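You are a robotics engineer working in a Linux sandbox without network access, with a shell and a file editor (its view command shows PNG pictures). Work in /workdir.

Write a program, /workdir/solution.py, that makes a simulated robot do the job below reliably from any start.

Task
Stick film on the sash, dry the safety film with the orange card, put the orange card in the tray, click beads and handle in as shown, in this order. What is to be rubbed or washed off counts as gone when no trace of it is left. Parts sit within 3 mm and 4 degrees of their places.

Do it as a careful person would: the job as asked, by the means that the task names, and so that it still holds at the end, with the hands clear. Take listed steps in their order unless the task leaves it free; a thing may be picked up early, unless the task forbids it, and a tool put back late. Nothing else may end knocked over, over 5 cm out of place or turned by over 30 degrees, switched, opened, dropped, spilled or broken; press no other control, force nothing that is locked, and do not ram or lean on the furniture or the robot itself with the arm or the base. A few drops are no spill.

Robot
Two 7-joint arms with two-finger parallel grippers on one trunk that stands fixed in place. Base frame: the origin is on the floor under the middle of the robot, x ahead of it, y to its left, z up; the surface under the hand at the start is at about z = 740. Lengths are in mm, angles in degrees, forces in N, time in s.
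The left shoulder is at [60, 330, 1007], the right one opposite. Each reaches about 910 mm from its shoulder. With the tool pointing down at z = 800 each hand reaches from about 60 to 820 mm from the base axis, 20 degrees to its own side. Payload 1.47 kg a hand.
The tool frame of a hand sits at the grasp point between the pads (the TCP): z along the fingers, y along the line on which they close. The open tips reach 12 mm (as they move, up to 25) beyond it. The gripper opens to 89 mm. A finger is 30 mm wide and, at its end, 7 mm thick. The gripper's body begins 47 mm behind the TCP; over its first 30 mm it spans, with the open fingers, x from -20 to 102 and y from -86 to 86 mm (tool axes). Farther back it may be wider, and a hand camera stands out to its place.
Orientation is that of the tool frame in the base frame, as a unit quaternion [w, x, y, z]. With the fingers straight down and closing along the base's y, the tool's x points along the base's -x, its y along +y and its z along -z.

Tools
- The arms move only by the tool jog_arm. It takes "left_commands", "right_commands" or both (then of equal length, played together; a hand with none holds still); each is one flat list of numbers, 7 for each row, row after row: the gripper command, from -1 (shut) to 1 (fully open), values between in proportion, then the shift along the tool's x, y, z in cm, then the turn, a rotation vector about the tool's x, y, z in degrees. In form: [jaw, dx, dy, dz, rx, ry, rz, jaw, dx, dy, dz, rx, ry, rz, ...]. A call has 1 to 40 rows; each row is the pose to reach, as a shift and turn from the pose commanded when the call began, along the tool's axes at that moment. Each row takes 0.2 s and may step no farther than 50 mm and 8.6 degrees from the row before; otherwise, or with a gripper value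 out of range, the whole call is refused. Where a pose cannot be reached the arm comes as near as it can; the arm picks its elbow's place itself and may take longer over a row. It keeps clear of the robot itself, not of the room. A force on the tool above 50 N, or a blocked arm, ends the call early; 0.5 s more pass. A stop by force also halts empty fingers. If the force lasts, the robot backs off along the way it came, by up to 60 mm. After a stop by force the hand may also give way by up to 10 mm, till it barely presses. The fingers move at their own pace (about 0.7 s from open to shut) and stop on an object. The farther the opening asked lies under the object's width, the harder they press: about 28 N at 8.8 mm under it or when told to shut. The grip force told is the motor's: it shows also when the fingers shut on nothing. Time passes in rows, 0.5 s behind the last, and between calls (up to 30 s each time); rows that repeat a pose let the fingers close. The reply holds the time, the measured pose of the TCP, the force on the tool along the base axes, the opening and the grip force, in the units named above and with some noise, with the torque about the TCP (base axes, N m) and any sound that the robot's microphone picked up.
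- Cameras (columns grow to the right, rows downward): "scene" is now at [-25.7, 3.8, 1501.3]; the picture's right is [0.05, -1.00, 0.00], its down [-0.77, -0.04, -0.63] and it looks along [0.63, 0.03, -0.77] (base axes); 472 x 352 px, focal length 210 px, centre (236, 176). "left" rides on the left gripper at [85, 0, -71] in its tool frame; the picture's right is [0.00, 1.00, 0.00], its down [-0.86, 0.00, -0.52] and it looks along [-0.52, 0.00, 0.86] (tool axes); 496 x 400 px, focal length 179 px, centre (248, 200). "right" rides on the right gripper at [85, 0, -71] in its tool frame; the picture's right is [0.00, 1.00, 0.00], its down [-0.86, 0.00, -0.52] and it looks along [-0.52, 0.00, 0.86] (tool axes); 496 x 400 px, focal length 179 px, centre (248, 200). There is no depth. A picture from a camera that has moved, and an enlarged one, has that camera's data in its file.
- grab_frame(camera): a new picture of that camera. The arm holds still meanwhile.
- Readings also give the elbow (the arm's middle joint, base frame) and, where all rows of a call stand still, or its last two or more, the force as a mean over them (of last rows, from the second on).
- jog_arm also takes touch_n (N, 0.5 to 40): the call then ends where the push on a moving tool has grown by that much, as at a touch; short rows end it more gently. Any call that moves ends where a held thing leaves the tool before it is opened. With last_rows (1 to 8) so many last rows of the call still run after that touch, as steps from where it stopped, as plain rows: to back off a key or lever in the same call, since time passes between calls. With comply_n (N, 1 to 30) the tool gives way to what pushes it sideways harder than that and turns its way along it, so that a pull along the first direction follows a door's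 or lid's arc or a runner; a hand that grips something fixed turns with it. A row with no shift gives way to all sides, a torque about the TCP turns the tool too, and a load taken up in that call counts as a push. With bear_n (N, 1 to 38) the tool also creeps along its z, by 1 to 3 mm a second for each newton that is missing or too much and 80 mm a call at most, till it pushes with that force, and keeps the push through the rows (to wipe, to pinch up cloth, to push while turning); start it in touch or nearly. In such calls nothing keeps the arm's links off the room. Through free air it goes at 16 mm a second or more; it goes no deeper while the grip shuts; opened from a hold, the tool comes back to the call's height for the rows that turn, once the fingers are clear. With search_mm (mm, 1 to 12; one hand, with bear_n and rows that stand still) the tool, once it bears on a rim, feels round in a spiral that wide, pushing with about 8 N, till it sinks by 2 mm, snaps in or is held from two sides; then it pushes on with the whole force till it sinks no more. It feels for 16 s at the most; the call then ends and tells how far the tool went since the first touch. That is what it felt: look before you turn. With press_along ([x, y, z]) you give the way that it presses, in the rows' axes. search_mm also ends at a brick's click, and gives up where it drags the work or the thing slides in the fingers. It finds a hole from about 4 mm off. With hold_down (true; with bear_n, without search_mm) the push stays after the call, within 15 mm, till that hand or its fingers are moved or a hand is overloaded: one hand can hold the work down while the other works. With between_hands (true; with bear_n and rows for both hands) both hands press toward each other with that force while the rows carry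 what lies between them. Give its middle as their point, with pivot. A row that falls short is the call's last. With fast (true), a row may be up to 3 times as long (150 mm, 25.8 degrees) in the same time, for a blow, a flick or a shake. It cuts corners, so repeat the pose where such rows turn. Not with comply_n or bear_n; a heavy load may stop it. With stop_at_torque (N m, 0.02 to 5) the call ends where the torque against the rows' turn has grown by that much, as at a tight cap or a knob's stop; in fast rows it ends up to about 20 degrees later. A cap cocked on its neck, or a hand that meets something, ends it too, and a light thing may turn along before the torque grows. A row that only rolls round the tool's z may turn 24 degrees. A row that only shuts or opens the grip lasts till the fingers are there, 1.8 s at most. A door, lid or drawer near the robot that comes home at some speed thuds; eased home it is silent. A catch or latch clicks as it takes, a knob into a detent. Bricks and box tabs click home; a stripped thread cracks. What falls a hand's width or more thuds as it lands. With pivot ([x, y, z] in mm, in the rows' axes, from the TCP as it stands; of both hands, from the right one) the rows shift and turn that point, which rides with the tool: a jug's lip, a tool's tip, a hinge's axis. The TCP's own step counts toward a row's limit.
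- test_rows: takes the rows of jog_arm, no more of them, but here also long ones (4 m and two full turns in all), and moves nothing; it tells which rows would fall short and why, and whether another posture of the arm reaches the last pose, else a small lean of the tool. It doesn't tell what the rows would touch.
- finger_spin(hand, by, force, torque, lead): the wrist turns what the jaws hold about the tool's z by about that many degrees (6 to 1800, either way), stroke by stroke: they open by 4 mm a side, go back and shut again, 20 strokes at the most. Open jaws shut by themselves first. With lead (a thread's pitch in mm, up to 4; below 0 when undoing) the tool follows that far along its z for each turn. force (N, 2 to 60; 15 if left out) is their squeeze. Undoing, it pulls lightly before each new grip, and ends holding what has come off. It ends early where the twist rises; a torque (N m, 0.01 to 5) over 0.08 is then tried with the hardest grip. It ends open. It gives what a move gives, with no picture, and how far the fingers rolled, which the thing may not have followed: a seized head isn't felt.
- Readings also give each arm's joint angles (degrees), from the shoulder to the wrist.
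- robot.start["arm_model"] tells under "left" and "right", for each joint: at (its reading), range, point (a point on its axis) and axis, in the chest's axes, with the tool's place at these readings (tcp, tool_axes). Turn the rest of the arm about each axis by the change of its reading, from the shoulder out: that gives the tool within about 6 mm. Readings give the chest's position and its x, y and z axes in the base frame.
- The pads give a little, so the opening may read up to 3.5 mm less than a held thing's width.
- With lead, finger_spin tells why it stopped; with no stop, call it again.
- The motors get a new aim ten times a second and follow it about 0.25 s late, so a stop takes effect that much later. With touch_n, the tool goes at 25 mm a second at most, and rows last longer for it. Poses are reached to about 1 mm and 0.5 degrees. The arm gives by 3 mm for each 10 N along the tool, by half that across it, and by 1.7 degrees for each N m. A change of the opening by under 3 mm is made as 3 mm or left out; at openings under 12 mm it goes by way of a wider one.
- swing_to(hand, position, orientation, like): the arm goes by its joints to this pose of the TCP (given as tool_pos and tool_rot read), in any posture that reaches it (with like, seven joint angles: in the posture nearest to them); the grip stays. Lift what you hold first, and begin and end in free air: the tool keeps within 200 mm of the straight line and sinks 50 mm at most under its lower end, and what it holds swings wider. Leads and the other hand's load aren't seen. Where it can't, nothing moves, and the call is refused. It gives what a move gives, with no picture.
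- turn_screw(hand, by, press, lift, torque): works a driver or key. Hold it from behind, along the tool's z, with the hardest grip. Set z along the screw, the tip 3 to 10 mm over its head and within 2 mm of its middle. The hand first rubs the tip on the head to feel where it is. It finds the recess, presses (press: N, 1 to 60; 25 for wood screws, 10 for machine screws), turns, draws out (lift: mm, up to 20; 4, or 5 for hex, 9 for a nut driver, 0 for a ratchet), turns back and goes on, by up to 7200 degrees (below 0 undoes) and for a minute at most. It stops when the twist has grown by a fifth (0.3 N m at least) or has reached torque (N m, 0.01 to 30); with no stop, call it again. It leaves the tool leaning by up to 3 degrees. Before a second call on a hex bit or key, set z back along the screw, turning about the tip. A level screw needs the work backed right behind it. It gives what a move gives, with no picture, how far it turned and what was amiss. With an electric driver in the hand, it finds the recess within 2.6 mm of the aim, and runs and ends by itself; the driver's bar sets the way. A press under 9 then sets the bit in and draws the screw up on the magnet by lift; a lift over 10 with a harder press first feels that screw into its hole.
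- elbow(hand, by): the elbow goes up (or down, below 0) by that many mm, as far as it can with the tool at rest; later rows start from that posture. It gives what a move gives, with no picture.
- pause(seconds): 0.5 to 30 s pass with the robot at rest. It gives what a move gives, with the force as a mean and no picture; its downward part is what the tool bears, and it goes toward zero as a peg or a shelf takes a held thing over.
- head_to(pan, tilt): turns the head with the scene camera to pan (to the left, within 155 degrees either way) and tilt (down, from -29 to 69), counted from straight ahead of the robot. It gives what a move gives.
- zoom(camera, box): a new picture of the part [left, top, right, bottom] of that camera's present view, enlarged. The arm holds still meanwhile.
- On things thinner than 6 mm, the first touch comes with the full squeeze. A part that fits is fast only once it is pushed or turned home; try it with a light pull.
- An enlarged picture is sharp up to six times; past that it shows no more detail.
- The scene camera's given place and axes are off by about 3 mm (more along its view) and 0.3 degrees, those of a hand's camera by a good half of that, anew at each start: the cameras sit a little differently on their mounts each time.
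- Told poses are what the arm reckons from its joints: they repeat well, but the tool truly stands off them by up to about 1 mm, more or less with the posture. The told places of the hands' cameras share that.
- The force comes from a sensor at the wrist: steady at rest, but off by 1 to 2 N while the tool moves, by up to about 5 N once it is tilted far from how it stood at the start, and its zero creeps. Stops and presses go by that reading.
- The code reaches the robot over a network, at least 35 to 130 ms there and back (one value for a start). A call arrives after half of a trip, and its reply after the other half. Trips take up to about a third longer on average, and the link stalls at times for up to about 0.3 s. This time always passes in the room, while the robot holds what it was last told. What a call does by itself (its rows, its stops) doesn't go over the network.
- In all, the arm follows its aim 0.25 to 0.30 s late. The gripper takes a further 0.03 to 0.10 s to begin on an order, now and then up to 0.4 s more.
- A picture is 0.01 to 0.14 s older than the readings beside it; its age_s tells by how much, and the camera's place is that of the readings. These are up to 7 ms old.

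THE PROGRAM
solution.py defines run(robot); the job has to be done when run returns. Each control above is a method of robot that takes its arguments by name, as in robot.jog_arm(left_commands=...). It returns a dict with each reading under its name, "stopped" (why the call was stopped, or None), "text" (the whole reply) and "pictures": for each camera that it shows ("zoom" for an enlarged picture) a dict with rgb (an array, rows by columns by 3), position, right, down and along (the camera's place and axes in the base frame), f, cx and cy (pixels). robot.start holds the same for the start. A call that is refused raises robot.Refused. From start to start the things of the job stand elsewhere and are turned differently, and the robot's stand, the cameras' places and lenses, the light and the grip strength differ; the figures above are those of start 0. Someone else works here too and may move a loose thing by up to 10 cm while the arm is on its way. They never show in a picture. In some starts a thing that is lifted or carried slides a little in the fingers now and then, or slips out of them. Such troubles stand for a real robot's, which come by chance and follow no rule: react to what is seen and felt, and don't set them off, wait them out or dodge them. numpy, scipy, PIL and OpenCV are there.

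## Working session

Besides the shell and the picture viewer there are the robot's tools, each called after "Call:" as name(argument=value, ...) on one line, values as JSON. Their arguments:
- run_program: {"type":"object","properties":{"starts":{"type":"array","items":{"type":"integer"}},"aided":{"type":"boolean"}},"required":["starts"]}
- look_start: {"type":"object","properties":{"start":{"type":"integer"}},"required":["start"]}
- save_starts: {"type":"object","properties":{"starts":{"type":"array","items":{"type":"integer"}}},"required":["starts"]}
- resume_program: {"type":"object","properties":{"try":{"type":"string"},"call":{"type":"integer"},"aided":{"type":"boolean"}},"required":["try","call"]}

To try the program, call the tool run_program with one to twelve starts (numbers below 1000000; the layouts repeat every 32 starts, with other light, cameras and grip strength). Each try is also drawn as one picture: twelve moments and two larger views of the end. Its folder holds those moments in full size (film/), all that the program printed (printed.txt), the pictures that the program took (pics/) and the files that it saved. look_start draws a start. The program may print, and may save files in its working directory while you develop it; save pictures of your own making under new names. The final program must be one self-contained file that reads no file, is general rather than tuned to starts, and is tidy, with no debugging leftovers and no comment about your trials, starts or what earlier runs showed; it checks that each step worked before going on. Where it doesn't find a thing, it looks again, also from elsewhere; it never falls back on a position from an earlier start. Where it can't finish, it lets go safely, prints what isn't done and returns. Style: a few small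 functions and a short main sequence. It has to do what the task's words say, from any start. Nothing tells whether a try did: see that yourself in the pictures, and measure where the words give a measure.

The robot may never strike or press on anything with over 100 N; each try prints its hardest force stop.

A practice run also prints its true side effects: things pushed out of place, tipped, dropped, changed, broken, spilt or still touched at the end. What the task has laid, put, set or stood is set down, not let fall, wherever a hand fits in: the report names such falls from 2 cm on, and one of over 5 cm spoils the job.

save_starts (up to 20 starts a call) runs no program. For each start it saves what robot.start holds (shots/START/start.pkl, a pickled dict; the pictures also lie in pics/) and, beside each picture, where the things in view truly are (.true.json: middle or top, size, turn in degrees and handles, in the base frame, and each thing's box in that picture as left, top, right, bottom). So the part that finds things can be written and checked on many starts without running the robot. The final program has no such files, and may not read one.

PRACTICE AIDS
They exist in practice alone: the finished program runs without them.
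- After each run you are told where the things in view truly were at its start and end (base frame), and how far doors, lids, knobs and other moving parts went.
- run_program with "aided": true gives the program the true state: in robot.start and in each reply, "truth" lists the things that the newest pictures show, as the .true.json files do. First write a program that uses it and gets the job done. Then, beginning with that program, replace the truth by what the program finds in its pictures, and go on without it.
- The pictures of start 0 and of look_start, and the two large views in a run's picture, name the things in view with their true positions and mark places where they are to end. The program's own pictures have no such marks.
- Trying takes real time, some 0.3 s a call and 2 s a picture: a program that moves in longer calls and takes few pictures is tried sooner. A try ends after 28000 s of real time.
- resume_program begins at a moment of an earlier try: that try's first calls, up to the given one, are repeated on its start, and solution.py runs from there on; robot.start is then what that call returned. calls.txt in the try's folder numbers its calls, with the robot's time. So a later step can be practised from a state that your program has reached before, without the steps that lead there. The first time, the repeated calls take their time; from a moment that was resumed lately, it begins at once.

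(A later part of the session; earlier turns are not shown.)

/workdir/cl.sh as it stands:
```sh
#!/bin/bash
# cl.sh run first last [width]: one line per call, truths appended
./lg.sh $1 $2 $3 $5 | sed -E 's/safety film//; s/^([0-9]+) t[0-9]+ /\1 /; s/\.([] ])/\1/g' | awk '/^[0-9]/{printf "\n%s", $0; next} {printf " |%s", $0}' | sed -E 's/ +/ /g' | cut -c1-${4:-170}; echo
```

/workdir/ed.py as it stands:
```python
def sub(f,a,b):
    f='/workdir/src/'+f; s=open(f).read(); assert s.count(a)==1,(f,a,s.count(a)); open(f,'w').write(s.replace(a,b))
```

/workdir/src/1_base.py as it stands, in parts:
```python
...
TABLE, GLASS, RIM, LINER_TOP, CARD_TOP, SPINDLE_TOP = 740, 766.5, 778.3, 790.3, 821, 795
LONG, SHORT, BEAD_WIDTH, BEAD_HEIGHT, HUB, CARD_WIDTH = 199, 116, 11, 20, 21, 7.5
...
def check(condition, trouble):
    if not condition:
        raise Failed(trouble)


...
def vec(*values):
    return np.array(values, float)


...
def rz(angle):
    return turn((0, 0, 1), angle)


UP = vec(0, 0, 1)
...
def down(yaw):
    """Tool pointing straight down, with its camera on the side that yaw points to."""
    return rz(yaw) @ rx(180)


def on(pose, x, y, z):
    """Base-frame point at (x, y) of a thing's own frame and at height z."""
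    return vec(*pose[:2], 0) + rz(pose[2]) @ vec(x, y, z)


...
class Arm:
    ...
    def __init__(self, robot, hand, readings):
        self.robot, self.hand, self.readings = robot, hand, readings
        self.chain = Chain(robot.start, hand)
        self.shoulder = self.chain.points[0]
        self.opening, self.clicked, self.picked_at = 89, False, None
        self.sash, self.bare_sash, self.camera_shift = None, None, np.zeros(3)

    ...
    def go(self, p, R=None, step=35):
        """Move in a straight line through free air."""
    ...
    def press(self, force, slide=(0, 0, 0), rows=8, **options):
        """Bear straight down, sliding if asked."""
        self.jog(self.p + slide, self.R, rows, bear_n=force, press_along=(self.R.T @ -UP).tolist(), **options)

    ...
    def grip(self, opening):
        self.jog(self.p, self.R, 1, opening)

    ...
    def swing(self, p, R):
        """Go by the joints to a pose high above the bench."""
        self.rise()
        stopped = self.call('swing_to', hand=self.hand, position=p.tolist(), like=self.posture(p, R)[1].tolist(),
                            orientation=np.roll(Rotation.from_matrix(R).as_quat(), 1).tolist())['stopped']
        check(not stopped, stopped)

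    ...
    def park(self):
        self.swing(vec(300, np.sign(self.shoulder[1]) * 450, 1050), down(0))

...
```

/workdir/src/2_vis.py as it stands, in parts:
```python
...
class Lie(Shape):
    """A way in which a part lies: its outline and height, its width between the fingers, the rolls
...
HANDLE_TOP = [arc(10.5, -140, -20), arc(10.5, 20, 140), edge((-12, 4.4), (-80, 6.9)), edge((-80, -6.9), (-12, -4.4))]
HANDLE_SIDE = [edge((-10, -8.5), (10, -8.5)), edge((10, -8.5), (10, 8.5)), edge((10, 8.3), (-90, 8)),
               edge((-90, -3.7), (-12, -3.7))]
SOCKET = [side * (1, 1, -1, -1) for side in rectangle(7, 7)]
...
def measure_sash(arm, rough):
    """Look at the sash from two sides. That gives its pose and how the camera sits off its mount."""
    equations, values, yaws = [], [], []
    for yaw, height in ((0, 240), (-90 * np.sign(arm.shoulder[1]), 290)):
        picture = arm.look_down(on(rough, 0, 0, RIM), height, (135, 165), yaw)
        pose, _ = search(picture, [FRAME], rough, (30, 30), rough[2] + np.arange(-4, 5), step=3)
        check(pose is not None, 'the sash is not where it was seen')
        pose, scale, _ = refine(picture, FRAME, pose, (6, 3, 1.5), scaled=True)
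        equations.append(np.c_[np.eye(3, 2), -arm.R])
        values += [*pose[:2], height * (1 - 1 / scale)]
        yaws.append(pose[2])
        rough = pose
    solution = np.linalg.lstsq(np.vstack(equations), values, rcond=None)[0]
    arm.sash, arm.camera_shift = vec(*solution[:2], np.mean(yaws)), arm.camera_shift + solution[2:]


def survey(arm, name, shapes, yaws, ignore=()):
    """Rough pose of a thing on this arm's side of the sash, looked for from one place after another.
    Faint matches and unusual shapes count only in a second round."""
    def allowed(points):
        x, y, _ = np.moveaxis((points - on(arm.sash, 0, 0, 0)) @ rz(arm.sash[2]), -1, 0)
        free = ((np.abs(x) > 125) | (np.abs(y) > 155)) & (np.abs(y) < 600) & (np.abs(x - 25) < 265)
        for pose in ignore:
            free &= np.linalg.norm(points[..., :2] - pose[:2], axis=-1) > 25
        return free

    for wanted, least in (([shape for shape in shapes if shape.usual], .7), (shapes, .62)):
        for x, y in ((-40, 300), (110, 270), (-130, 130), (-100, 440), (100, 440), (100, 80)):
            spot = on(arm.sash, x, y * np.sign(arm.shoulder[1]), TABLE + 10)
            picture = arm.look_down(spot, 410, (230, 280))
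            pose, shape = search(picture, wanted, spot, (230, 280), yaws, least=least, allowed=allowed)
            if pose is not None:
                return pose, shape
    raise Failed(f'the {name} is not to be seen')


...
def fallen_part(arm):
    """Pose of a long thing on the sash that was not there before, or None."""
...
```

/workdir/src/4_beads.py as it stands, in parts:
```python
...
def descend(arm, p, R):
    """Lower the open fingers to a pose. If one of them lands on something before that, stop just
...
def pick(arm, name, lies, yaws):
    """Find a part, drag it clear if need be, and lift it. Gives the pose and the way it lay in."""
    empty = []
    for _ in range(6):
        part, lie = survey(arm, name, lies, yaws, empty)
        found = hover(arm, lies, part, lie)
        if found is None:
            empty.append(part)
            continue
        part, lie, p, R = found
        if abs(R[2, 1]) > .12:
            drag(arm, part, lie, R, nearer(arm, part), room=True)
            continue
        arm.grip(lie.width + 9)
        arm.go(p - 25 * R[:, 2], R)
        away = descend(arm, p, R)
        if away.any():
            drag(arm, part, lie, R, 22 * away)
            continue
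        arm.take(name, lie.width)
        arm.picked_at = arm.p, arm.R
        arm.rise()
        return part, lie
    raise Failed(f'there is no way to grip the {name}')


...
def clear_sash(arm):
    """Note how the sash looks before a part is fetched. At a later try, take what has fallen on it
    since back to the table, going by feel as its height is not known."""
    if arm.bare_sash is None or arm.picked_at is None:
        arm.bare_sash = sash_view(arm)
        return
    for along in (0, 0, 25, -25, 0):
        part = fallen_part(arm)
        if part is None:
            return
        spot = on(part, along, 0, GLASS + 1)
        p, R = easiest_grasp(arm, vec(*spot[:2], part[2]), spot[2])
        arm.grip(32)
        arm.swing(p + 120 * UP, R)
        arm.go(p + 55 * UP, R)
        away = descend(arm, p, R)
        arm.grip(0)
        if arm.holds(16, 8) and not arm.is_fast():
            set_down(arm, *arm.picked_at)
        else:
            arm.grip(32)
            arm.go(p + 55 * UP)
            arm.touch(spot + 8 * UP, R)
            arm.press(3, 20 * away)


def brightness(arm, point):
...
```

```bash
cd /workdir; cat dev/expbase.py dev/hook.py; cat ed.py lg.sh; ls; ls runs 2>/dev/null | tail -20
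```

```text
def arms(robot):
    if 'left' not in robot.start.get('pictures', {}):
        robot.start['pictures'] = {h: robot.grab_frame(camera=h)['pictures'][h] for h in ('left', 'right')}
    readings = dict(robot.start)
    return Arm(robot, 'left', readings), Arm(robot, 'right', readings)
def truth(arm, name):
    return [t for t in arm.readings.get('truth', []) if t['name'] == name]
def begin(robot):
    left, right = arms(robot)
    locate_sash(left, right); left.park()
    return left, right

import sys, time
LOG = open('log.txt', 'w')
def log(*a): print(*a, file=LOG, flush=True)
_call = Arm.call
LAST = set()
def call(self, tool, **kw):
    who = [f.name for f in __import__('traceback').extract_stack()[-6:-1] if f.name not in ('run', 'call', 'jog', 'attempt', '<module>', '_run_code', '_run_module_as_main', 'go_', 'w_', '<lambda>')]
    call.n += 1
    r = _call(self, tool, **kw)
    o = {k[0]: v for k, v in kw.items() if k in ('touch_n', 'bear_n', 'search_mm')}
    stop = (r['stopped'] or '')
    stop = 'TOUCH' if 'as much as was asked' in stop else stop[:200]
    log(call.n, 't%.0f' % self.readings['time_s'], self.hand[0], '/'.join(who), o or '', self.p.round(1), 'F', self.reading('contact_force').round().astype(int), 'gap', self.gap, 'q', self.reading('joint angles').round().astype(int), r.get('heard') or '', stop)
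    for t in r.get('truth', []):
        if t['name'] in ('safety film', 'orange card', 'long bead', 'short bead', 'sash handle', 'tray'):
            key = (t['name'], tuple(t.get('centre', t.get('top'))), t['yaw'], t.get('tilt'), tuple(t.get('foot_top_z', ())))
            if key not in LAST:
                LAST.add(key); log('      T', *key, 'rel', (self.R.T @ (vec(*key[1]) - self.p)).round())
    return r
call.n = 0
Arm.call = call
_match = match
def match(picture, shape, *a):
    r = _match(picture, shape, *a); log('      match %.2f' % r[0], r[1].round(1), shape.z); return r
_refine = refine
def refine(*a, **k):
    r = _refine(*a, **k); log('      refine', r[0].round(2), round(r[1], 4), round(r[2], 2)); return r
np.set_printoptions(suppress=True, linewidth=200)
_run = run
def run(robot):
    try: _run(robot)
    except Failed as e: print('GAVE UP', e)
def _wrap(n):
    g = globals(); f = g[n]
    def w_(*a, **k):
        r = f(*a, **k); log('      ' + n.upper(), None if r is None else np.round(r, 2)); return r
    g[n] = w_
for n in ('brightness', 'film_offset', 'wet_area', 'fallen_part', 'descend'): _wrap(n)
_Finit = Failed.__init__
def _fi(self, *a): _Finit(self, *a); log('      FAILED', *a)
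Failed.__init__ = _fi

_go = Arm.go
def go_(self, p, R=None, step=35):
    R = self.R if R is None else R
    _go(self, p, R, step)
    e, a = np.linalg.norm(self.p - p), np.degrees(np.linalg.norm(cv2.Rodrigues(R.T @ self.R)[0]))
    if e > 4 or a > 2.5: log('      SHORT %.1f mm %.1f deg' % (e, a))
Arm.go = go_
def sub(f,a,b):
    f='/workdir/src/'+f; s=open(f).read(); assert s.count(a)==1,(f,a,s.count(a)); open(f,'w').write(s.replace(a,b))
#!/bin/bash
# lg.sh run first last : log of calls first..last, short
awk -v a=$2 -v b=$3 '/^[0-9]/{n=$1} n>=a&&n<=b' runs/$1/log.txt | sed -E 's/ +/ /g; s/\[ /[/g; s/ \]/]/g; s/(^[0-9]+ t[0-9]+ .) ([a-z_]+\/)*([a-z_]+\/[a-z_]+ )/\1 \3/; s/\.0([,) ])/\1/g' | if [ -z "$4" ]; then sed -E 's/ q \[[^]]*\]//'; else cat; fi | cut -c1-200
__pycache__
build.sh
cl.sh
dev
ds.py
ed.py
exp.sh
last.sh
lg.sh
mk.sh
mont.py
off.py
pics
pics.py
rs.sh
runs
shots
slips.py
solution.py
src
start0
t1.py
t2.py
tmp
viz.py
047_start71
047_start72
047_start73
047_start74
047_start75
047_start76
047_start77
047_start78
047_start79
048_start104
048_start65
048_start72
048_start78
049_start69
049_start73
049_start74
050_start104
050_start69
050_start72
050_start74
```

```bash
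cd /workdir; tail -90 solution.py | head -60; cat slips.py pics.py
```

```text
             ('drying the film', 4, lambda: dry_film(left)),
             ('putting the card in the tray', 4, lambda: stow_card(left)),
             ('the far long bead', 6, lambda: fit_bead(left, right, LONG, 64.5, 0, -90, -1)),
             ('the near long bead', 6, lambda: fit_bead(left, right, LONG, -64.5, 0, -90, 1)),
             ('the left short bead', 6, lambda: fit_bead(left, right, SHORT, 0, 94.5, 0, -1)),
             ('the right short bead', 6, lambda: fit_bead(left, right, SHORT, 0, -94.5, 0, 1)),
             ('the handle', 6, lambda: fit_handle(left, right))]
    for k, (_, tries, step) in enumerate(steps):
        if not attempt(left, right, tries, step):
            print('Not done:', ', '.join(name for name, _, _ in steps[k:]))
            return
    right.park()
    print('Done.')

def arms(robot):
    if 'left' not in robot.start.get('pictures', {}):
        robot.start['pictures'] = {h: robot.grab_frame(camera=h)['pictures'][h] for h in ('left', 'right')}
    readings = dict(robot.start)
    return Arm(robot, 'left', readings), Arm(robot, 'right', readings)
def truth(arm, name):
    return [t for t in arm.readings.get('truth', []) if t['name'] == name]
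def begin(robot):
    left, right = arms(robot)
    locate_sash(left, right); left.park()
    return left, right
def run(robot):
    left, right = begin(robot)
    rng = np.random.default_rng(int(abs(right.sash[0] * 1000)) % 1000)
    def drop(name, lies, yaws):
        clear_sash(right)
        pick(right, name, lies, yaws)
        right.swing(on(right.sash, rng.uniform(-90, 10), rng.uniform(-140, 0), rng.uniform(880, 910)), down(rng.uniform(-90, 10)) @ rx(rng.uniform(-20, 20)))
        right.grip(50); right.park()
        log('      DROPPED')
    for a in ((LONG, 64.5, 0, -90, -1), (LONG, -64.5, 0, -90, 1), (SHORT, 0, 94.5, 0, -1), (SHORT, 0, -94.5, 0, 1)):
        if a[4] == 1: attempt(left, right, 2, lambda: drop('bead', BEADS[a[0]], range(0, 180, 2)))
        attempt(left, right, 3, lambda: fit_bead(left, right, *a))
    for k in range(4):
        attempt(left, right, 2, lambda: drop('handle', HANDLE, range(0, 360, 4)))
    attempt(left, right, 3, lambda: fit_handle(left, right))

import sys, time
LOG = open('log.txt', 'w')
def log(*a): print(*a, file=LOG, flush=True)
_call = Arm.call
LAST = set()
def call(self, tool, **kw):
    who = [f.name for f in __import__('traceback').extract_stack()[-6:-1] if f.name not in ('run', 'call', 'jog', 'attempt', '<module>', '_run_code', '_run_module_as_main', 'go_', 'w_', '<lambda>')]
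    call.n += 1
    r = _call(self, tool, **kw)
    o = {k[0]: v for k, v in kw.items() if k in ('touch_n', 'bear_n', 'search_mm')}
    stop = (r['stopped'] or '')
    stop = 'TOUCH' if 'as much as was asked' in stop else stop[:200]
    log(call.n, 't%.0f' % self.readings['time_s'], self.hand[0], '/'.join(who), o or '', self.p.round(1), 'F', self.reading('contact_force').round().astype(int), 'gap', self.gap, 'q', self.reading('joint angles').round().astype(int), r.get('heard') or '', stop)
    for t in r.get('truth', []):
        if t['name'] in ('safety film', 'orange card', 'long bead', 'short bead', 'sash handle', 'tray'):
            key = (t['name'], tuple(t.get('centre', t.get('top'))), t['yaw'], t.get('tilt'), tuple(t.get('foot_top_z', ())))
            if key not in LAST:
                LAST.add(key); log('      T', *key, 'rel', (self.R.T @ (vec(*key[1]) - self.p)).round())
    return r
import re,glob,sys
for d in sorted(glob.glob('runs/'+sys.argv[1])):
    try: L=open(d+'/log.txt').read().split('\n')
    except: continue
    calls=[i for i,l in enumerate(L) if re.match(r'\d',l)]
    for k,i in enumerate(calls):
        if 'left the tool' in L[i] or 'thud' in L[i]:
            sh=lambda l: re.sub(r' +',' ',re.sub(r'F .*','',l)).replace('fit_bead/','')
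            P=lambda l: re.sub(r' +',' ',re.search(r'\[.*?\]',l).group(0))
            T=[l for l in L[i+1:calls[min(k+8,len(calls)-1)]] if l.strip().startswith('T ')][:1]
            print(d[5:],'from',P(L[calls[k-1]]),'->',sh(L[i]),'thud' if 'thud' in L[i] else '',re.sub(r' rel.*','',T[0].strip()) if T else '')
# pics.py run regex first count -> file names of the zoom pictures whose log line matches
import re,glob,sys
d='runs/'+sys.argv[1]; zs=sorted(glob.glob(d+'/pics/*_zoom.png')); k=-1; fs=[]; L=open(d+'/log.txt').read().split('\n')
for i,l in enumerate(L):
    m=re.match(r'(\d+) t\d+ (.) (\S*picture) ',l)
    if m:
        k+=1
        if re.search(sys.argv[2],l) and int(m.group(1))>=int(sys.argv[3]): fs.append(zs[k])
print(*fs[:int(sys.argv[4])])
```

```bash
cd /workdir; cp -r src tmp/src_ctx6; grep -n "HUB\|17\.5\|holds(" src/*.py | cut -c1-160; grep -h "take/grip" runs/04[67]*/log.txt | grep -E "fit_handle|pick" | sed -E 's/.*gap ([0-9.]+).*/\1/' | sort -n | uniq -c | awk '{printf "%s:%s ", $2,$1}'
```

```text
src/1_base.py:12:LONG, SHORT, BEAD_WIDTH, BEAD_HEIGHT, HUB, CARD_WIDTH = 199, 116, 11, 20, 21, 7.5
src/1_base.py:184:    def holds(self, width, tolerance=2.5):
src/1_base.py:191:        if not self.holds(width):
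src/2_vis.py:51:BEADS = {length: [Lie(rectangle(length, 17.5), 10, BEAD_HEIGHT, (90, -90)),
src/2_vis.py:59:HANDLE = [Lie(HANDLE_TOP, 14.4, HUB, (0,)),
src/2_vis.py:60:          Lie(HANDLE_TOP + SOCKET, 15, HUB, (180,), (0,), usual=False),
src/2_vis.py:61:          Lie(HANDLE_SIDE, 14, 17.5, (-90,), (0,), usual=False),
src/2_vis.py:62:          Lie([side * (1, -1, 1, -1) for side in HANDLE_SIDE], 14, 17.5, (90,), (0,), usual=False)]
src/3_film.py:27:    check(arm.holds(1, .85), 'the film is not between the fingers')
src/3_film.py:31:    check(arm.holds(1, .85), 'the film slipped out of the fingers')
src/3_film.py:104:    if arm.holds(CARD_WIDTH):
src/3_film.py:128:        check(arm.feel(p - 15 * UP, R) and arm.holds(CARD_WIDTH), 'the card did not meet the film')
src/4_beads.py:133:        if arm.holds(16, 8) and not arm.is_fast():
src/4_beads.py:238:    check(arm.feel(p - 8 * UP, R) and arm.holds(BEAD_WIDTH), 'the bead did not meet the glass')
src/4_beads.py:286:    check(right.feel(p - 16 * UP, R) and right.holds(HUB), 'the handle did not meet the spindle')
src/5_main.py:31:        free_hands([right] if left.holds(CARD_WIDTH, 1.5) else [right, left])
0.0:2 10.7:1 10.8:1 10.9:1 11.3:2 14.7:1 19.8:5 19.9:15 20.0:23 20.1:14 20.4:3 20.7:8 20.8:6 20.9:3 26.9:1 28.8:1 28.9:1 
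```

```bash
cd /workdir; python3 - <<'E'
from ed import sub
sub('2_vis.py', "Lie(HANDLE_TOP + SOCKET, 15, HUB, (180,), (0,), usual=False)", "Lie(HANDLE_TOP + SOCKET, 15, HUB - 1.5, (180,), (0,), usual=False)")
sub('2_vis.py', "Lie(HANDLE_SIDE, 14, 17.5, (-90,)", "Lie(HANDLE_SIDE, 14, 17, (-90,)")
sub('2_vis.py', "for side in HANDLE_SIDE], 14, 17.5, (90,)", "for side in HANDLE_SIDE], 14, 17, (90,)")
sub('2_vis.py', """    def allowed(points):
        x, y, _ = np.moveaxis((points - on(arm.sash, 0, 0, 0)) @ rz(arm.sash[2]), -1, 0)
        free = ((np.abs(x) > 125) | (np.abs(y) > 155)) & (np.abs(y) < 600) & (np.abs(x - 25) < 265)
""", """    def allowed(points):
        x, y, _ = np.moveaxis((points - on(arm.sash, 0, 0, 0)) @ rz(arm.sash[2]), -1, 0)
        free = ((np.abs(x) > 125) | (np.abs(y) > 155)) & (np.abs(arm.side * y - 225) < 375) & (np.abs(x - 25) < 265)
""")
sub('2_vis.py', "spot = on(arm.sash, x, y * np.sign(arm.shoulder[1]), TABLE + 10)", "spot = on(arm.sash, x, y * arm.side, TABLE + 10)")
sub('2_vis.py', "(-90 * np.sign(arm.shoulder[1]), 290)", "(-90 * arm.side, 290)")
sub('1_base.py', "self.swing(vec(300, np.sign(self.shoulder[1]) * 450, 1050), down(0))", "self.swing(vec(300, self.side * 450, 1050), down(0))")
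sub('1_base.py', "        self.shoulder = self.chain.points[0]\n", "        self.shoulder, self.side = self.chain.points[0], 1 if hand == 'left' else -1\n")
sub('4_beads.py', """        arm.go(p - 25 * R[:, 2], R)
        away = descend(arm, p, R)
        if away.any():
            drag""", """        arm.go(p - 45 * R[:, 2], R)
        away = descend(arm, p, R)
        if away.any():
            drag""")
sub('4_beads.py', """    for along in (0, 0, 25, -25, 0):
        part = fallen_part(arm)
        if part is None:
            return
""", """    for along, opening in ((0, 32), (0, 24), (25, 32), (-25, 24), (0, 32)):
        part = fallen_part(arm)
        if part is None:
            return
""")
sub('4_beads.py', """        arm.grip(32)
        arm.swing(p + 120 * UP, R)""", """        arm.grip(opening)
        arm.swing(p + 120 * UP, R)""")
sub('4_beads.py', """            arm.press(3, 20 * away)
""", """            arm.press(3, 20 * away)
    check(fallen_part(arm) is None, 'a part lies loose on the sash')
""")
E
./build.sh dev; grep -n "def descend" -A14 src/4_beads.py | head -5
```

```text
67:def descend(arm, p, R):
68-    """Lower the open fingers to a pose. If one of them lands on something before that, stop just
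69-    above it and give the level direction away from that finger; else give a zero vector."""
70-    unloaded = arm.reading('torque')
71-    if not arm.feel(p, R) or arm.p[2] < p[2] + 2.5:
```

Call:
run_program(starts=[96,97,98,99,100,101,102,103], aided=true)

```text
start 96: the program ran to its end; ended at 729 s after 448 calls; force stops 0; side effects: none; picture: runs/051_start96/film.png
truly, at the start (base frame, mm): safety film middle [644.0, 210.0, 790.0], turned -90.0 degrees; orange card middle [463.0, 135.0, 785.0], turned -90.0 degrees; tray top [512.0, 312.0, 744.0], turned -102.0 degrees; long bead middle [779.0, -457.0, 745.0], turned -91.0 degrees; short bead middle [423.0, -88.0, 745.0], turned -173.0 degrees; long bead middle [735.0, -357.0, 745.0], turned -88.0 degrees; short bead middle [438.0, -338.0, 745.0], turned 168.0 degrees; sash handle middle [617.0, -383.0, 749.0], turned 42.0 degrees; drip tray middle [512.0, 312.0, 751.0], turned -102.0 degrees; small sash middle [590.0, -100.0, 773.0], turned -90.0 degrees
truly, at the end (base frame, mm): safety film middle [589.0, -102.0, 767.0], turned -89.0 degrees; orange card middle [505.0, 290.0, 747.0], turned 168.0 degrees; tray top [512.0, 312.0, 744.0], turned -102.0 degrees; long bead middle [526.0, -100.0, 777.0], turned -90.0 degrees; short bead middle [590.0, -194.0, 777.0], turned -90.0 degrees; long bead middle [654.0, -100.0, 777.0], turned 90.0 degrees; short bead middle [590.0, -6.0, 777.0], turned 90.0 degrees; sash handle middle [501.0, -98.0, 794.0], turned -90.0 degrees; drip tray middle [512.0, 312.0, 751.0], turned -102.0 degrees
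At 550 s: stopped (right hand): the held thing left the tool; the commanded pose is now the measured one.
At 660 s: stopped in row 1 (right hand): the held thing left the tool; the commanded pose is now the measured one.
Done.

start 97: the program ran to its end; ended at 1015 s after 630 calls; force stops 0; side effects: none; picture: runs/051_start97/film.png
truly, at the start (base frame, mm): safety film middle [644.0, 210.0, 790.0], turned -90.0 degrees; orange card middle [463.0, 135.0, 785.0], turned -90.0 degrees; tray top [458.0, 302.0, 744.0], turned -87.0 degrees; long bead middle [491.0, -311.0, 745.0], turned -4.0 degrees; short bead middle [538.0, -455.0, 745.0], turned -3.0 degrees; long bead middle [738.0, -444.0, 750.0], turned -94.0 degrees; short bead middle [439.0, -118.0, 745.0], turned -1.0 degrees; sash handle middle [788.0, -418.0, 749.0], turned 104.0 degrees; small sash middle [590.0, -100.0, 773.0], turned -90.0 degrees; drip tray middle [458.0, 302.0, 751.0], turned -87.0 degrees
truly, at the end (base frame, mm): safety film middle [591.0, -101.0, 769.0], turned -90.0 degrees; orange card middle [460.0, 279.0, 747.0], turned -177.0 degrees; tray top [458.0, 302.0, 744.0], turned -87.0 degrees; long bead middle [495.0, -310.0, 750.0], turned -4.0 degrees; short bead middle [538.0, -455.0, 745.0], turned -3.0 degrees; long bead middle [756.0, -437.0, 750.0], turned -91.0 degrees; short bead middle [439.0, -118.0, 745.0], turned -1.0 degrees; sash handle middle [788.0, -418.0, 749.0], turned 104.0 degrees; drip tray middle [458.0, 302.0, 751.0], turned -87.0 degrees
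At 309 s: the bead did not click in.
At 469 s: the bead did not click in.
At 601 s: the bead did not click in.
At 724 s: the bead did not click in.
At 854 s: the bead did not click in.
At 981 s: the bead did not click in.
Not done: the far long bead, the near long bead, the left short bead, the right short bead, the handle

start 98: the program ran to its end; ended at 646 s after 407 calls; force stops 0; side effects: none; picture: runs/051_start98/film.png
truly, at the start (base frame, mm): safety film middle [644.0, 310.0, 790.0], turned -90.0 degrees; orange card middle [463.0, 235.0, 785.0], turned -90.0 degrees; tray top [513.0, 432.0, 744.0], turned -101.0 degrees; long bead middle [665.0, -368.0, 745.0], turned -114.0 degrees; short bead middle [452.0, -220.0, 745.0], turned 71.0 degrees; long bead middle [767.0, -136.0, 745.0], turned -106.0 degrees; short bead middle [428.0, -57.0, 745.0], turned -170.0 degrees; sash handle middle [483.0, -343.0, 749.0], turned -128.0 degrees; drip tray middle [513.0, 432.0, 751.0], turned -101.0 degrees
truly, at the end (base frame, mm): safety film middle [589.0, -1.0, 767.0], turned -90.0 degrees; orange card middle [510.0, 408.0, 747.0], turned 169.0 degrees; tray top [513.0, 432.0, 744.0], turned -101.0 degrees; long bead middle [654.0, 0.0, 777.0], turned 90.0 degrees; short bead middle [590.0, -95.0, 777.0], turned 90.0 degrees; long bead middle [525.0, 0.0, 777.0], turned 90.0 degrees; short bead middle [590.0, 94.0, 777.0], turned 90.0 degrees; sash handle middle [500.0, 2.0, 794.0], turned -89.0 degrees; drip tray middle [513.0, 432.0, 751.0], turned -101.0 degrees
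At 238 s: the bead is not between the fingers.
Done.

start 99: the program ran to its end; ended at 558 s after 381 calls; force stops 0; side effects: none; picture: runs/051_start99/film.png
truly, at the start (base frame, mm): safety film middle [594.0, 160.0, 790.0], turned -90.0 degrees; orange card middle [413.0, 85.0, 785.0], turned -90.0 degrees; tray top [434.0, 233.0, 744.0], turned -89.0 degrees; long bead middle [592.0, -569.0, 745.0], turned 17.0 degrees; short bead middle [380.0, -224.0, 745.0], turned 164.0 degrees; long bead middle [678.0, -410.0, 745.0], turned 67.0 degrees; short bead middle [590.0, -411.0, 745.0], turned 9.0 degrees; sash handle middle [497.0, -393.0, 749.0], turned -44.0 degrees; small sash middle [540.0, -150.0, 773.0], turned -90.0 degrees; drip tray middle [434.0, 233.0, 751.0], turned -89.0 degrees
truly, at the end (base frame, mm): safety film middle [541.0, -152.0, 767.0], turned -90.0 degrees; orange card middle [435.0, 209.0, 747.0], turned -179.0 degrees; tray top [434.0, 232.0, 744.0], turned -89.0 degrees; long bead middle [605.0, -150.0, 777.0], turned -90.0 degrees; short bead middle [541.0, -244.0, 777.0], turned 90.0 degrees; long bead middle [476.0, -150.0, 777.0], turned -90.0 degrees; short bead middle [540.0, -55.0, 777.0], turned -90.0 degrees; sash handle middle [452.0, -147.0, 794.0], turned -90.0 degrees; drip tray middle [434.0, 232.0, 751.0], turned -89.0 degrees
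Done.

start 100: the program ran to its end; ended at 592 s after 389 calls; force stops 0; side effects: none; picture: runs/051_start100/film.png
truly, at the start (base frame, mm): safety film middle [644.0, 260.0, 790.0], turned -90.0 degrees; orange card middle [463.0, 185.0, 785.0], turned -90.0 degrees; tray top [508.0, 372.0, 744.0], turned -115.0 degrees; long bead middle [442.0, -283.0, 745.0], turned 100.0 degrees; short bead middle [421.0, -57.0, 745.0], turned 6.0 degrees; long bead middle [756.0, -291.0, 745.0], turned 71.0 degrees; short bead middle [577.0, -354.0, 745.0], turned 85.0 degrees; sash handle middle [598.0, -428.0, 749.0], turned -153.0 degrees; drip tray middle [508.0, 372.0, 751.0], turned -115.0 degrees; small sash middle [590.0, -50.0, 773.0], turned -90.0 degrees
truly, at the end (base frame, mm): safety film middle [591.0, -51.0, 767.0], turned -89.0 degrees; orange card middle [498.0, 350.0, 747.0], turned 155.0 degrees; tray top [508.0, 371.0, 744.0], turned -114.0 degrees; long bead middle [654.0, -50.0, 777.0], turned -90.0 degrees; short bead middle [590.0, -144.0, 777.0], turned -90.0 degrees; long bead middle [526.0, -50.0, 777.0], turned 90.0 degrees; short bead middle [590.0, 44.0, 777.0], turned 90.0 degrees; sash handle middle [502.0, -48.0, 794.0], turned -90.0 degrees; drip tray middle [508.0, 371.0, 751.0], turned -114.0 degrees
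Done.

start 101: the program ran to its end; ended at 158 s after 95 calls; force stops 1, the hardest at 50 N; side effects: none; picture: runs/051_start101/film.png
truly, at the start (base frame, mm): safety film middle [594.0, 260.0, 790.0], turned -90.0 degrees; orange card middle [413.0, 185.0, 785.0], turned -90.0 degrees; tray top [455.0, 372.0, 744.0], turned -56.0 degrees; long bead middle [480.0, -505.0, 745.0], turned -166.0 degrees; short bead middle [395.0, -396.0, 745.0], turned 136.0 degrees; long bead middle [758.0, -383.0, 745.0], turned -26.0 degrees; short bead middle [533.0, -356.0, 745.0], turned 79.0 degrees; sash handle middle [625.0, -327.0, 749.0], turned -94.0 degrees; drip tray middle [455.0, 372.0, 751.0], turned -56.0 degrees; small sash middle [540.0, -50.0, 773.0], turned -90.0 degrees
truly, at the end (base frame, mm): safety film middle [539.0, -50.0, 772.0], turned -89.0 degrees; orange card middle [413.0, 185.0, 785.0], turned -90.0 degrees; tray top [455.0, 372.0, 744.0], turned -56.0 degrees; long bead middle [480.0, -505.0, 745.0], turned -166.0 degrees; short bead middle [395.0, -396.0, 745.0], turned 136.0 degrees; long bead middle [758.0, -383.0, 745.0], turned -26.0 degrees; short bead middle [533.0, -356.0, 745.0], turned 79.0 degrees; sash handle middle [625.0, -327.0, 749.0], turned -94.0 degrees; drip tray middle [455.0, 372.0, 751.0], turned -56.0 degrees
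At 118 s: a corner of the film rests on the frame.
At 144 s: a corner of the film rests on the frame.
Not done: sticking the film, drying the film, putting the card in the tray, the far long bead, the near long bead, the left short bead, the right short bead, the handle

start 102: the program ran to its end; ended at 706 s after 462 calls; force stops 0; side effects: none; picture: runs/051_start102/film.png
truly, at the start (base frame, mm): safety film middle [644.0, 310.0, 790.0], turned -90.0 degrees; orange card middle [463.0, 235.0, 785.0], turned -90.0 degrees; tray top [524.0, 433.0, 744.0], turned -85.0 degrees; long bead middle [557.0, -244.0, 745.0], turned 159.0 degrees; short bead middle [626.0, -431.0, 745.0], turned 71.0 degrees; long bead middle [698.0, -353.0, 745.0], turned -170.0 degrees; short bead middle [759.0, -135.0, 745.0], turned 174.0 degrees; sash handle middle [437.0, 2.0, 749.0], turned -76.0 degrees; small sash middle [590.0, 0.0, 773.0], turned -90.0 degrees; drip tray middle [524.0, 433.0, 751.0], turned -85.0 degrees
truly, at the end (base frame, mm): safety film middle [589.0, -2.0, 767.0], turned -90.0 degrees; orange card middle [527.0, 410.0, 747.0], turned -175.0 degrees; tray top [524.0, 433.0, 744.0], turned -85.0 degrees; long bead middle [654.0, 0.0, 777.0], turned 90.0 degrees; short bead middle [590.0, 94.0, 777.0], turned -90.0 degrees; long bead middle [525.0, 0.0, 777.0], turned 90.0 degrees; short bead middle [590.0, -94.0, 777.0], turned 90.0 degrees; sash handle middle [502.0, 2.0, 794.0], turned -91.0 degrees; drip tray middle [524.0, 433.0, 751.0], turned -85.0 degrees
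At 446 s: stopped (right hand): the held thing left the tool; the commanded pose is now the measured one.
At 555 s: stopped (right hand): the held thing left the tool; the commanded pose is now the measured one.
Done.

start 103: the program ran to its end; ended at 885 s after 583 calls; force stops 0; side effects: none; picture: runs/051_start103/film.png
truly, at the start (base frame, mm): safety film middle [594.0, 210.0, 790.0], turned -90.0 degrees; orange card middle [413.0, 135.0, 785.0], turned -90.0 degrees; tray top [410.0, 277.0, 744.0], turned -96.0 degrees; long bead middle [643.0, -398.0, 745.0], turned 114.0 degrees; short bead middle [472.0, -369.0, 745.0], turned 89.0 degrees; long bead middle [486.0, -530.0, 745.0], turned 65.0 degrees; short bead middle [588.0, -273.0, 745.0], turned -93.0 degrees; sash handle middle [787.0, -368.0, 749.0], turned 175.0 degrees; drip tray middle [410.0, 277.0, 751.0], turned -96.0 degrees; small sash middle [540.0, -100.0, 773.0], turned -90.0 degrees
truly, at the end (base frame, mm): safety film middle [539.0, -99.0, 767.0], turned -90.0 degrees; orange card middle [405.0, 254.0, 747.0], turned 174.0 degrees; tray top [410.0, 277.0, 744.0], turned -96.0 degrees; long bead middle [604.0, -100.0, 777.0], turned 90.0 degrees; short bead middle [540.0, -6.0, 777.0], turned 90.0 degrees; long bead middle [476.0, -100.0, 777.0], turned -90.0 degrees; short bead middle [540.0, -195.0, 777.0], turned -90.0 degrees; sash handle middle [452.0, -98.0, 794.0], turned -91.0 degrees; drip tray middle [410.0, 277.0, 751.0], turned -96.0 degrees
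At 593 s: stopped in row 4 (right hand): the held thing left the tool; the commanded pose is now the measured one.
At 625 s: stopped in row 4 (right hand): the held thing left the tool; the commanded pose is now the measured one.
At 775 s: stopped in row 4 (right hand): the held thing left the tool; the commanded pose is now the measured one.
Done.
```

```bash
cd /workdir; ./cl.sh 051_start101 30 95 230
```

```text
30 l peel_film/grip [536.7 328.8 820] F [-2 0 0] gap 0.4 | T (594, 260, 805) -90 0 (790, 820) rel [-69 25 53]
31 l peel_film [538.6 320 849.8] F [0 0 0] gap 0.4 | T (594, 260, 819) -90 20 (784, 855) rel [-63 24 55]
32 l peel_film/go [536.4 279 929.6] F [0 0 0] gap 0.8 | T (594, 248, 860) -90 58 (789, 930) rel [-31 -17 89]
33 l peel_film/go [537 245.9 997.1] F [-1 1 -1] gap 0.8 | T (622, 217, 938) -57 61 (865, 1011) rel [-29 -35 98]
34 l unroll_film/go [488.2 -92.1 985.2] F [0 0 -1] gap 0.8 | T (574, -120, 926) -57 62 (853, 999) rel [-29 -35 98]
35 l unroll_film/go [486.2 -92.1 941.2] F [0 0 0] gap 0.8 | T (572, -120, 881) -57 63 (808, 955) rel [-28 -36 98]
36 l unroll_film/go [484 -53.3 917.5] F [0 0 -1] gap 0.8 | T (571, -81, 859) -56 62 (785, 932) rel [-28 -34 99]
37 l unroll_film/go [483 -20.2 886.3] F [-1 0 0] gap 0.8 | T (566, -65, 829) -63 58 (766, 891) rel [-45 -25 98]
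38 l unroll_film/go [482.3 2 848.7] F [0 0 0] gap 0.8 | T (556, -58, 808) -78 40 (766, 849) rel [-60 -1 84]
39 l unroll_film/go [482.3 13.2 819.3] F [0 0 0] gap 0.8 | T (546, -52, 793) -86 24 (766, 819) rel [-65 16 67]
40 l unroll_film/go [481.3 16.8 811.9] F [0 0 0] gap 0.8 | T (541, -50, 789) -88 16 (766, 812) rel [-67 21 60]
41 l unroll_film/feel {'t': 2} [482.4 17.3 803.1] F [0 0 -1] gap 0.8 | T (542, -50, 785) -89 9 (766, 803) rel [-67 24 57]
42 r look_from/swing [492.6 -69.4 929.5] F [0 0 0] gap 88.8 | T (541, -49, 785) -89 9 (766, 803) rel [18 -20 151]
43 r look_from/go [492.4 -70.5 929.1] F [0 0 0] gap 88.8 | T (541, -50, 785) -89 9 (766, 803) rel [17 -20 151]
44 r film_offset/picture [492.4 -70.5 929.1] F [0 0 0] gap 88.8 | refine [541.08 -50.08 0.17] 1 1.0 | refine [542.46 -50.26 0.09] 1 0.89 | FILM_OFFSET [1.38 -0.18 -0.08]
45 l lay_film/align_film [480.3 17.4 802.8] F [0 0 0] gap 0.8 
46 r film_offset/picture [492.5 -70.5 929.2] F [0 0 0] gap 88.8 | T (540, -50, 785) -89 9 (766, 803) rel [16 -20 151] | refine [541.1 -50.1 0.14] 1 1.0 | refine [541.16 -50.22 0.86] 1 0.92 | FILM_OFFSET [0.06 -0.12 0.72]
47 r touch/go [492 -70.8 939.1] F [0 0 0] gap 88.8 
48 r touch/grip [492 -70.8 939.3] F [0 0 0] gap 0 
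49 r touch/go [585.7 -123 825.9] F [0 0 0] gap 0 
50 r touch/feel {'t': 3} [585.9 -122.8 791.4] F [-1 0 0] gap 0 TOUCH | T (541, -50, 785) -89 6 (766, 803) rel [-45 -73 7]
51 r press_corner/press {'b': 7} [586.3 -122.6 791.3] F [-4 -2 7] gap 0 
52 r touch/go [585.3 -122.7 821.7] F [0 0 0] gap 0 
53 r touch/go [586.9 -122.4 825.5] F [0 0 0] gap 0 
54 r touch/grip [586.8 -122.4 825.2] F [0 0 0] gap 0 
55 r touch/go [585.1 23.1 826.4] F [0 0 0] gap 0 
56 r touch/feel {'t': 3} [585.5 23.1 795.8] F [0 0 0] gap 0 TOUCH | T (540, -49, 784) -89 5 (766, 802) rel [-46 72 12]
57 r press_corner/press {'b': 7} [586.1 23.9 792.4] F [-1 -1 5] gap 0 | T (541, -50, 784) -89 6 (766, 802) rel [-45 74 8]
58 l lay_film/grip [479 15.8 801.5] F [0 0 0] gap 12 stopped in row 1 (right hand): the force on the tool passed its limit at 50 N (the readings are from after the stop); the commanded pose is no | T (539, -50, 781) -89 1 (766, 79
59 l lay_film/go [441.3 16.8 834] F [0 0 0] gap 12 | T (539, -50, 773) -89 0 (766, 779) rel [-68 16 114]
60 l rise/go [441.2 16.7 864] F [-1 0 0] gap 12 
61 l rise/go [441 16.4 940.2] F [0 0 0] gap 12 
62 l stick_film/go [440.8 200.4 939.5] F [0 0 0] gap 12 
63 l park/swing [299.4 450.5 1050.4] F [0 0 0] gap 12 
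64 r touch/go [585.5 23.7 825] F [0 0 -1] gap 0 
65 r touch/grip [585.7 24.1 825.5] F [0 0 0] gap 0 
66 r touch/go [494.9 22.6 825.8] F [0 0 0] gap 0 
67 r touch/feel {'t': 3} [495.9 23.2 800.2] F [0 0 0] gap 0 TOUCH
68 r press_corner/press {'b': 7} [496.7 23.9 799.9] F [-1 -1 8] gap 0 
69 r press_corner/press {'b': 22} [499.2 24.7 797.7] F [-6 -1 22] gap 0 | T (539, -50, 772) -89 0 (766, 777) rel [40 75 25] | FAILED a corner of the film rests on the frame
70 r free_hands/grip [499.7 24.7 799.3] F [0 1 2] gap 7.6 | T (539, -50, 772) -89 0 (766, 778) rel [39 75 26]
71 r rise/go [498.6 20.2 814.1] F [0 0 0] gap 8 
72 r rise/go [499.5 25.3 830.1] F [0 1 0] gap 8 
73 r rise/go [499.8 24.9 910.3] F [0 0 0] gap 8 
74 r park/swing [299.6 -450.2 1050.1] F [0 0 0] gap 8 
75 l free_hands/grip [299.8 450.2 1050] F [0 0 0] gap 19.9 
76 l park/swing [299.8 450.2 1050] F [0 0 0] gap 19.9 
77 l stick_film/go [299.8 450.1 1050] F [0 0 0] gap 19.9 
78 l park/swing [299.8 450.2 1050] F [0 0 0] gap 19.9 
79 r touch/go [300.3 -449.9 1059.7] F [0 0 0] gap 8 
80 r touch/grip [300.4 -449.9 1059.7] F [0 0 0] gap 0 
81 r touch/go [498.1 22.5 825.9] F [0 0 0] gap 0 
82 r touch/feel {'t': 3} [496.1 22.7 799.9] F [1 0 0] gap 0 TOUCH
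83 r press_corner/press {'b': 7} [496.6 23.1 799.6] F [0 -1 6] gap 0 
84 r press_corner/press {'b': 22} [499.3 24 797.8] F [-6 -1 22] gap 0 | FAILED a corner of the film rests on the frame
85 r free_hands/grip [499.4 24.6 799.1] F [0 1 3] gap 7.6 
86 r rise/go [499 19.1 813] F [0 0 0] gap 8 
87 r rise/go [499.8 24.1 829.2] F [0 0 -1] gap 8 
88 r rise/go [498.8 24.6 910.1] F [0 0 -1] gap 8 
89 r park/swing [300.8 -449 1050.6] F [0 0 0] gap 8 
90 l free_hands/grip [299.8 450.1 1050] F [0 0 0] gap 27.9 
91 l park/swing [299.8 450.1 1050] F [0 0 0] gap 27.9 
92 r free_hands/grip [299.5 -450.3 1050.5] F [0 0 0] gap 16 
93 r park/swing [299.5 -450.3 1050.5] F [1 0 0] gap 16 
94 l free_hands/grip [299.8 450.1 1050] F [0 0 0] gap 35.9 
95 l park/swing [299.8 450.2 1050] F [0 0 0] gap 35.9 
```

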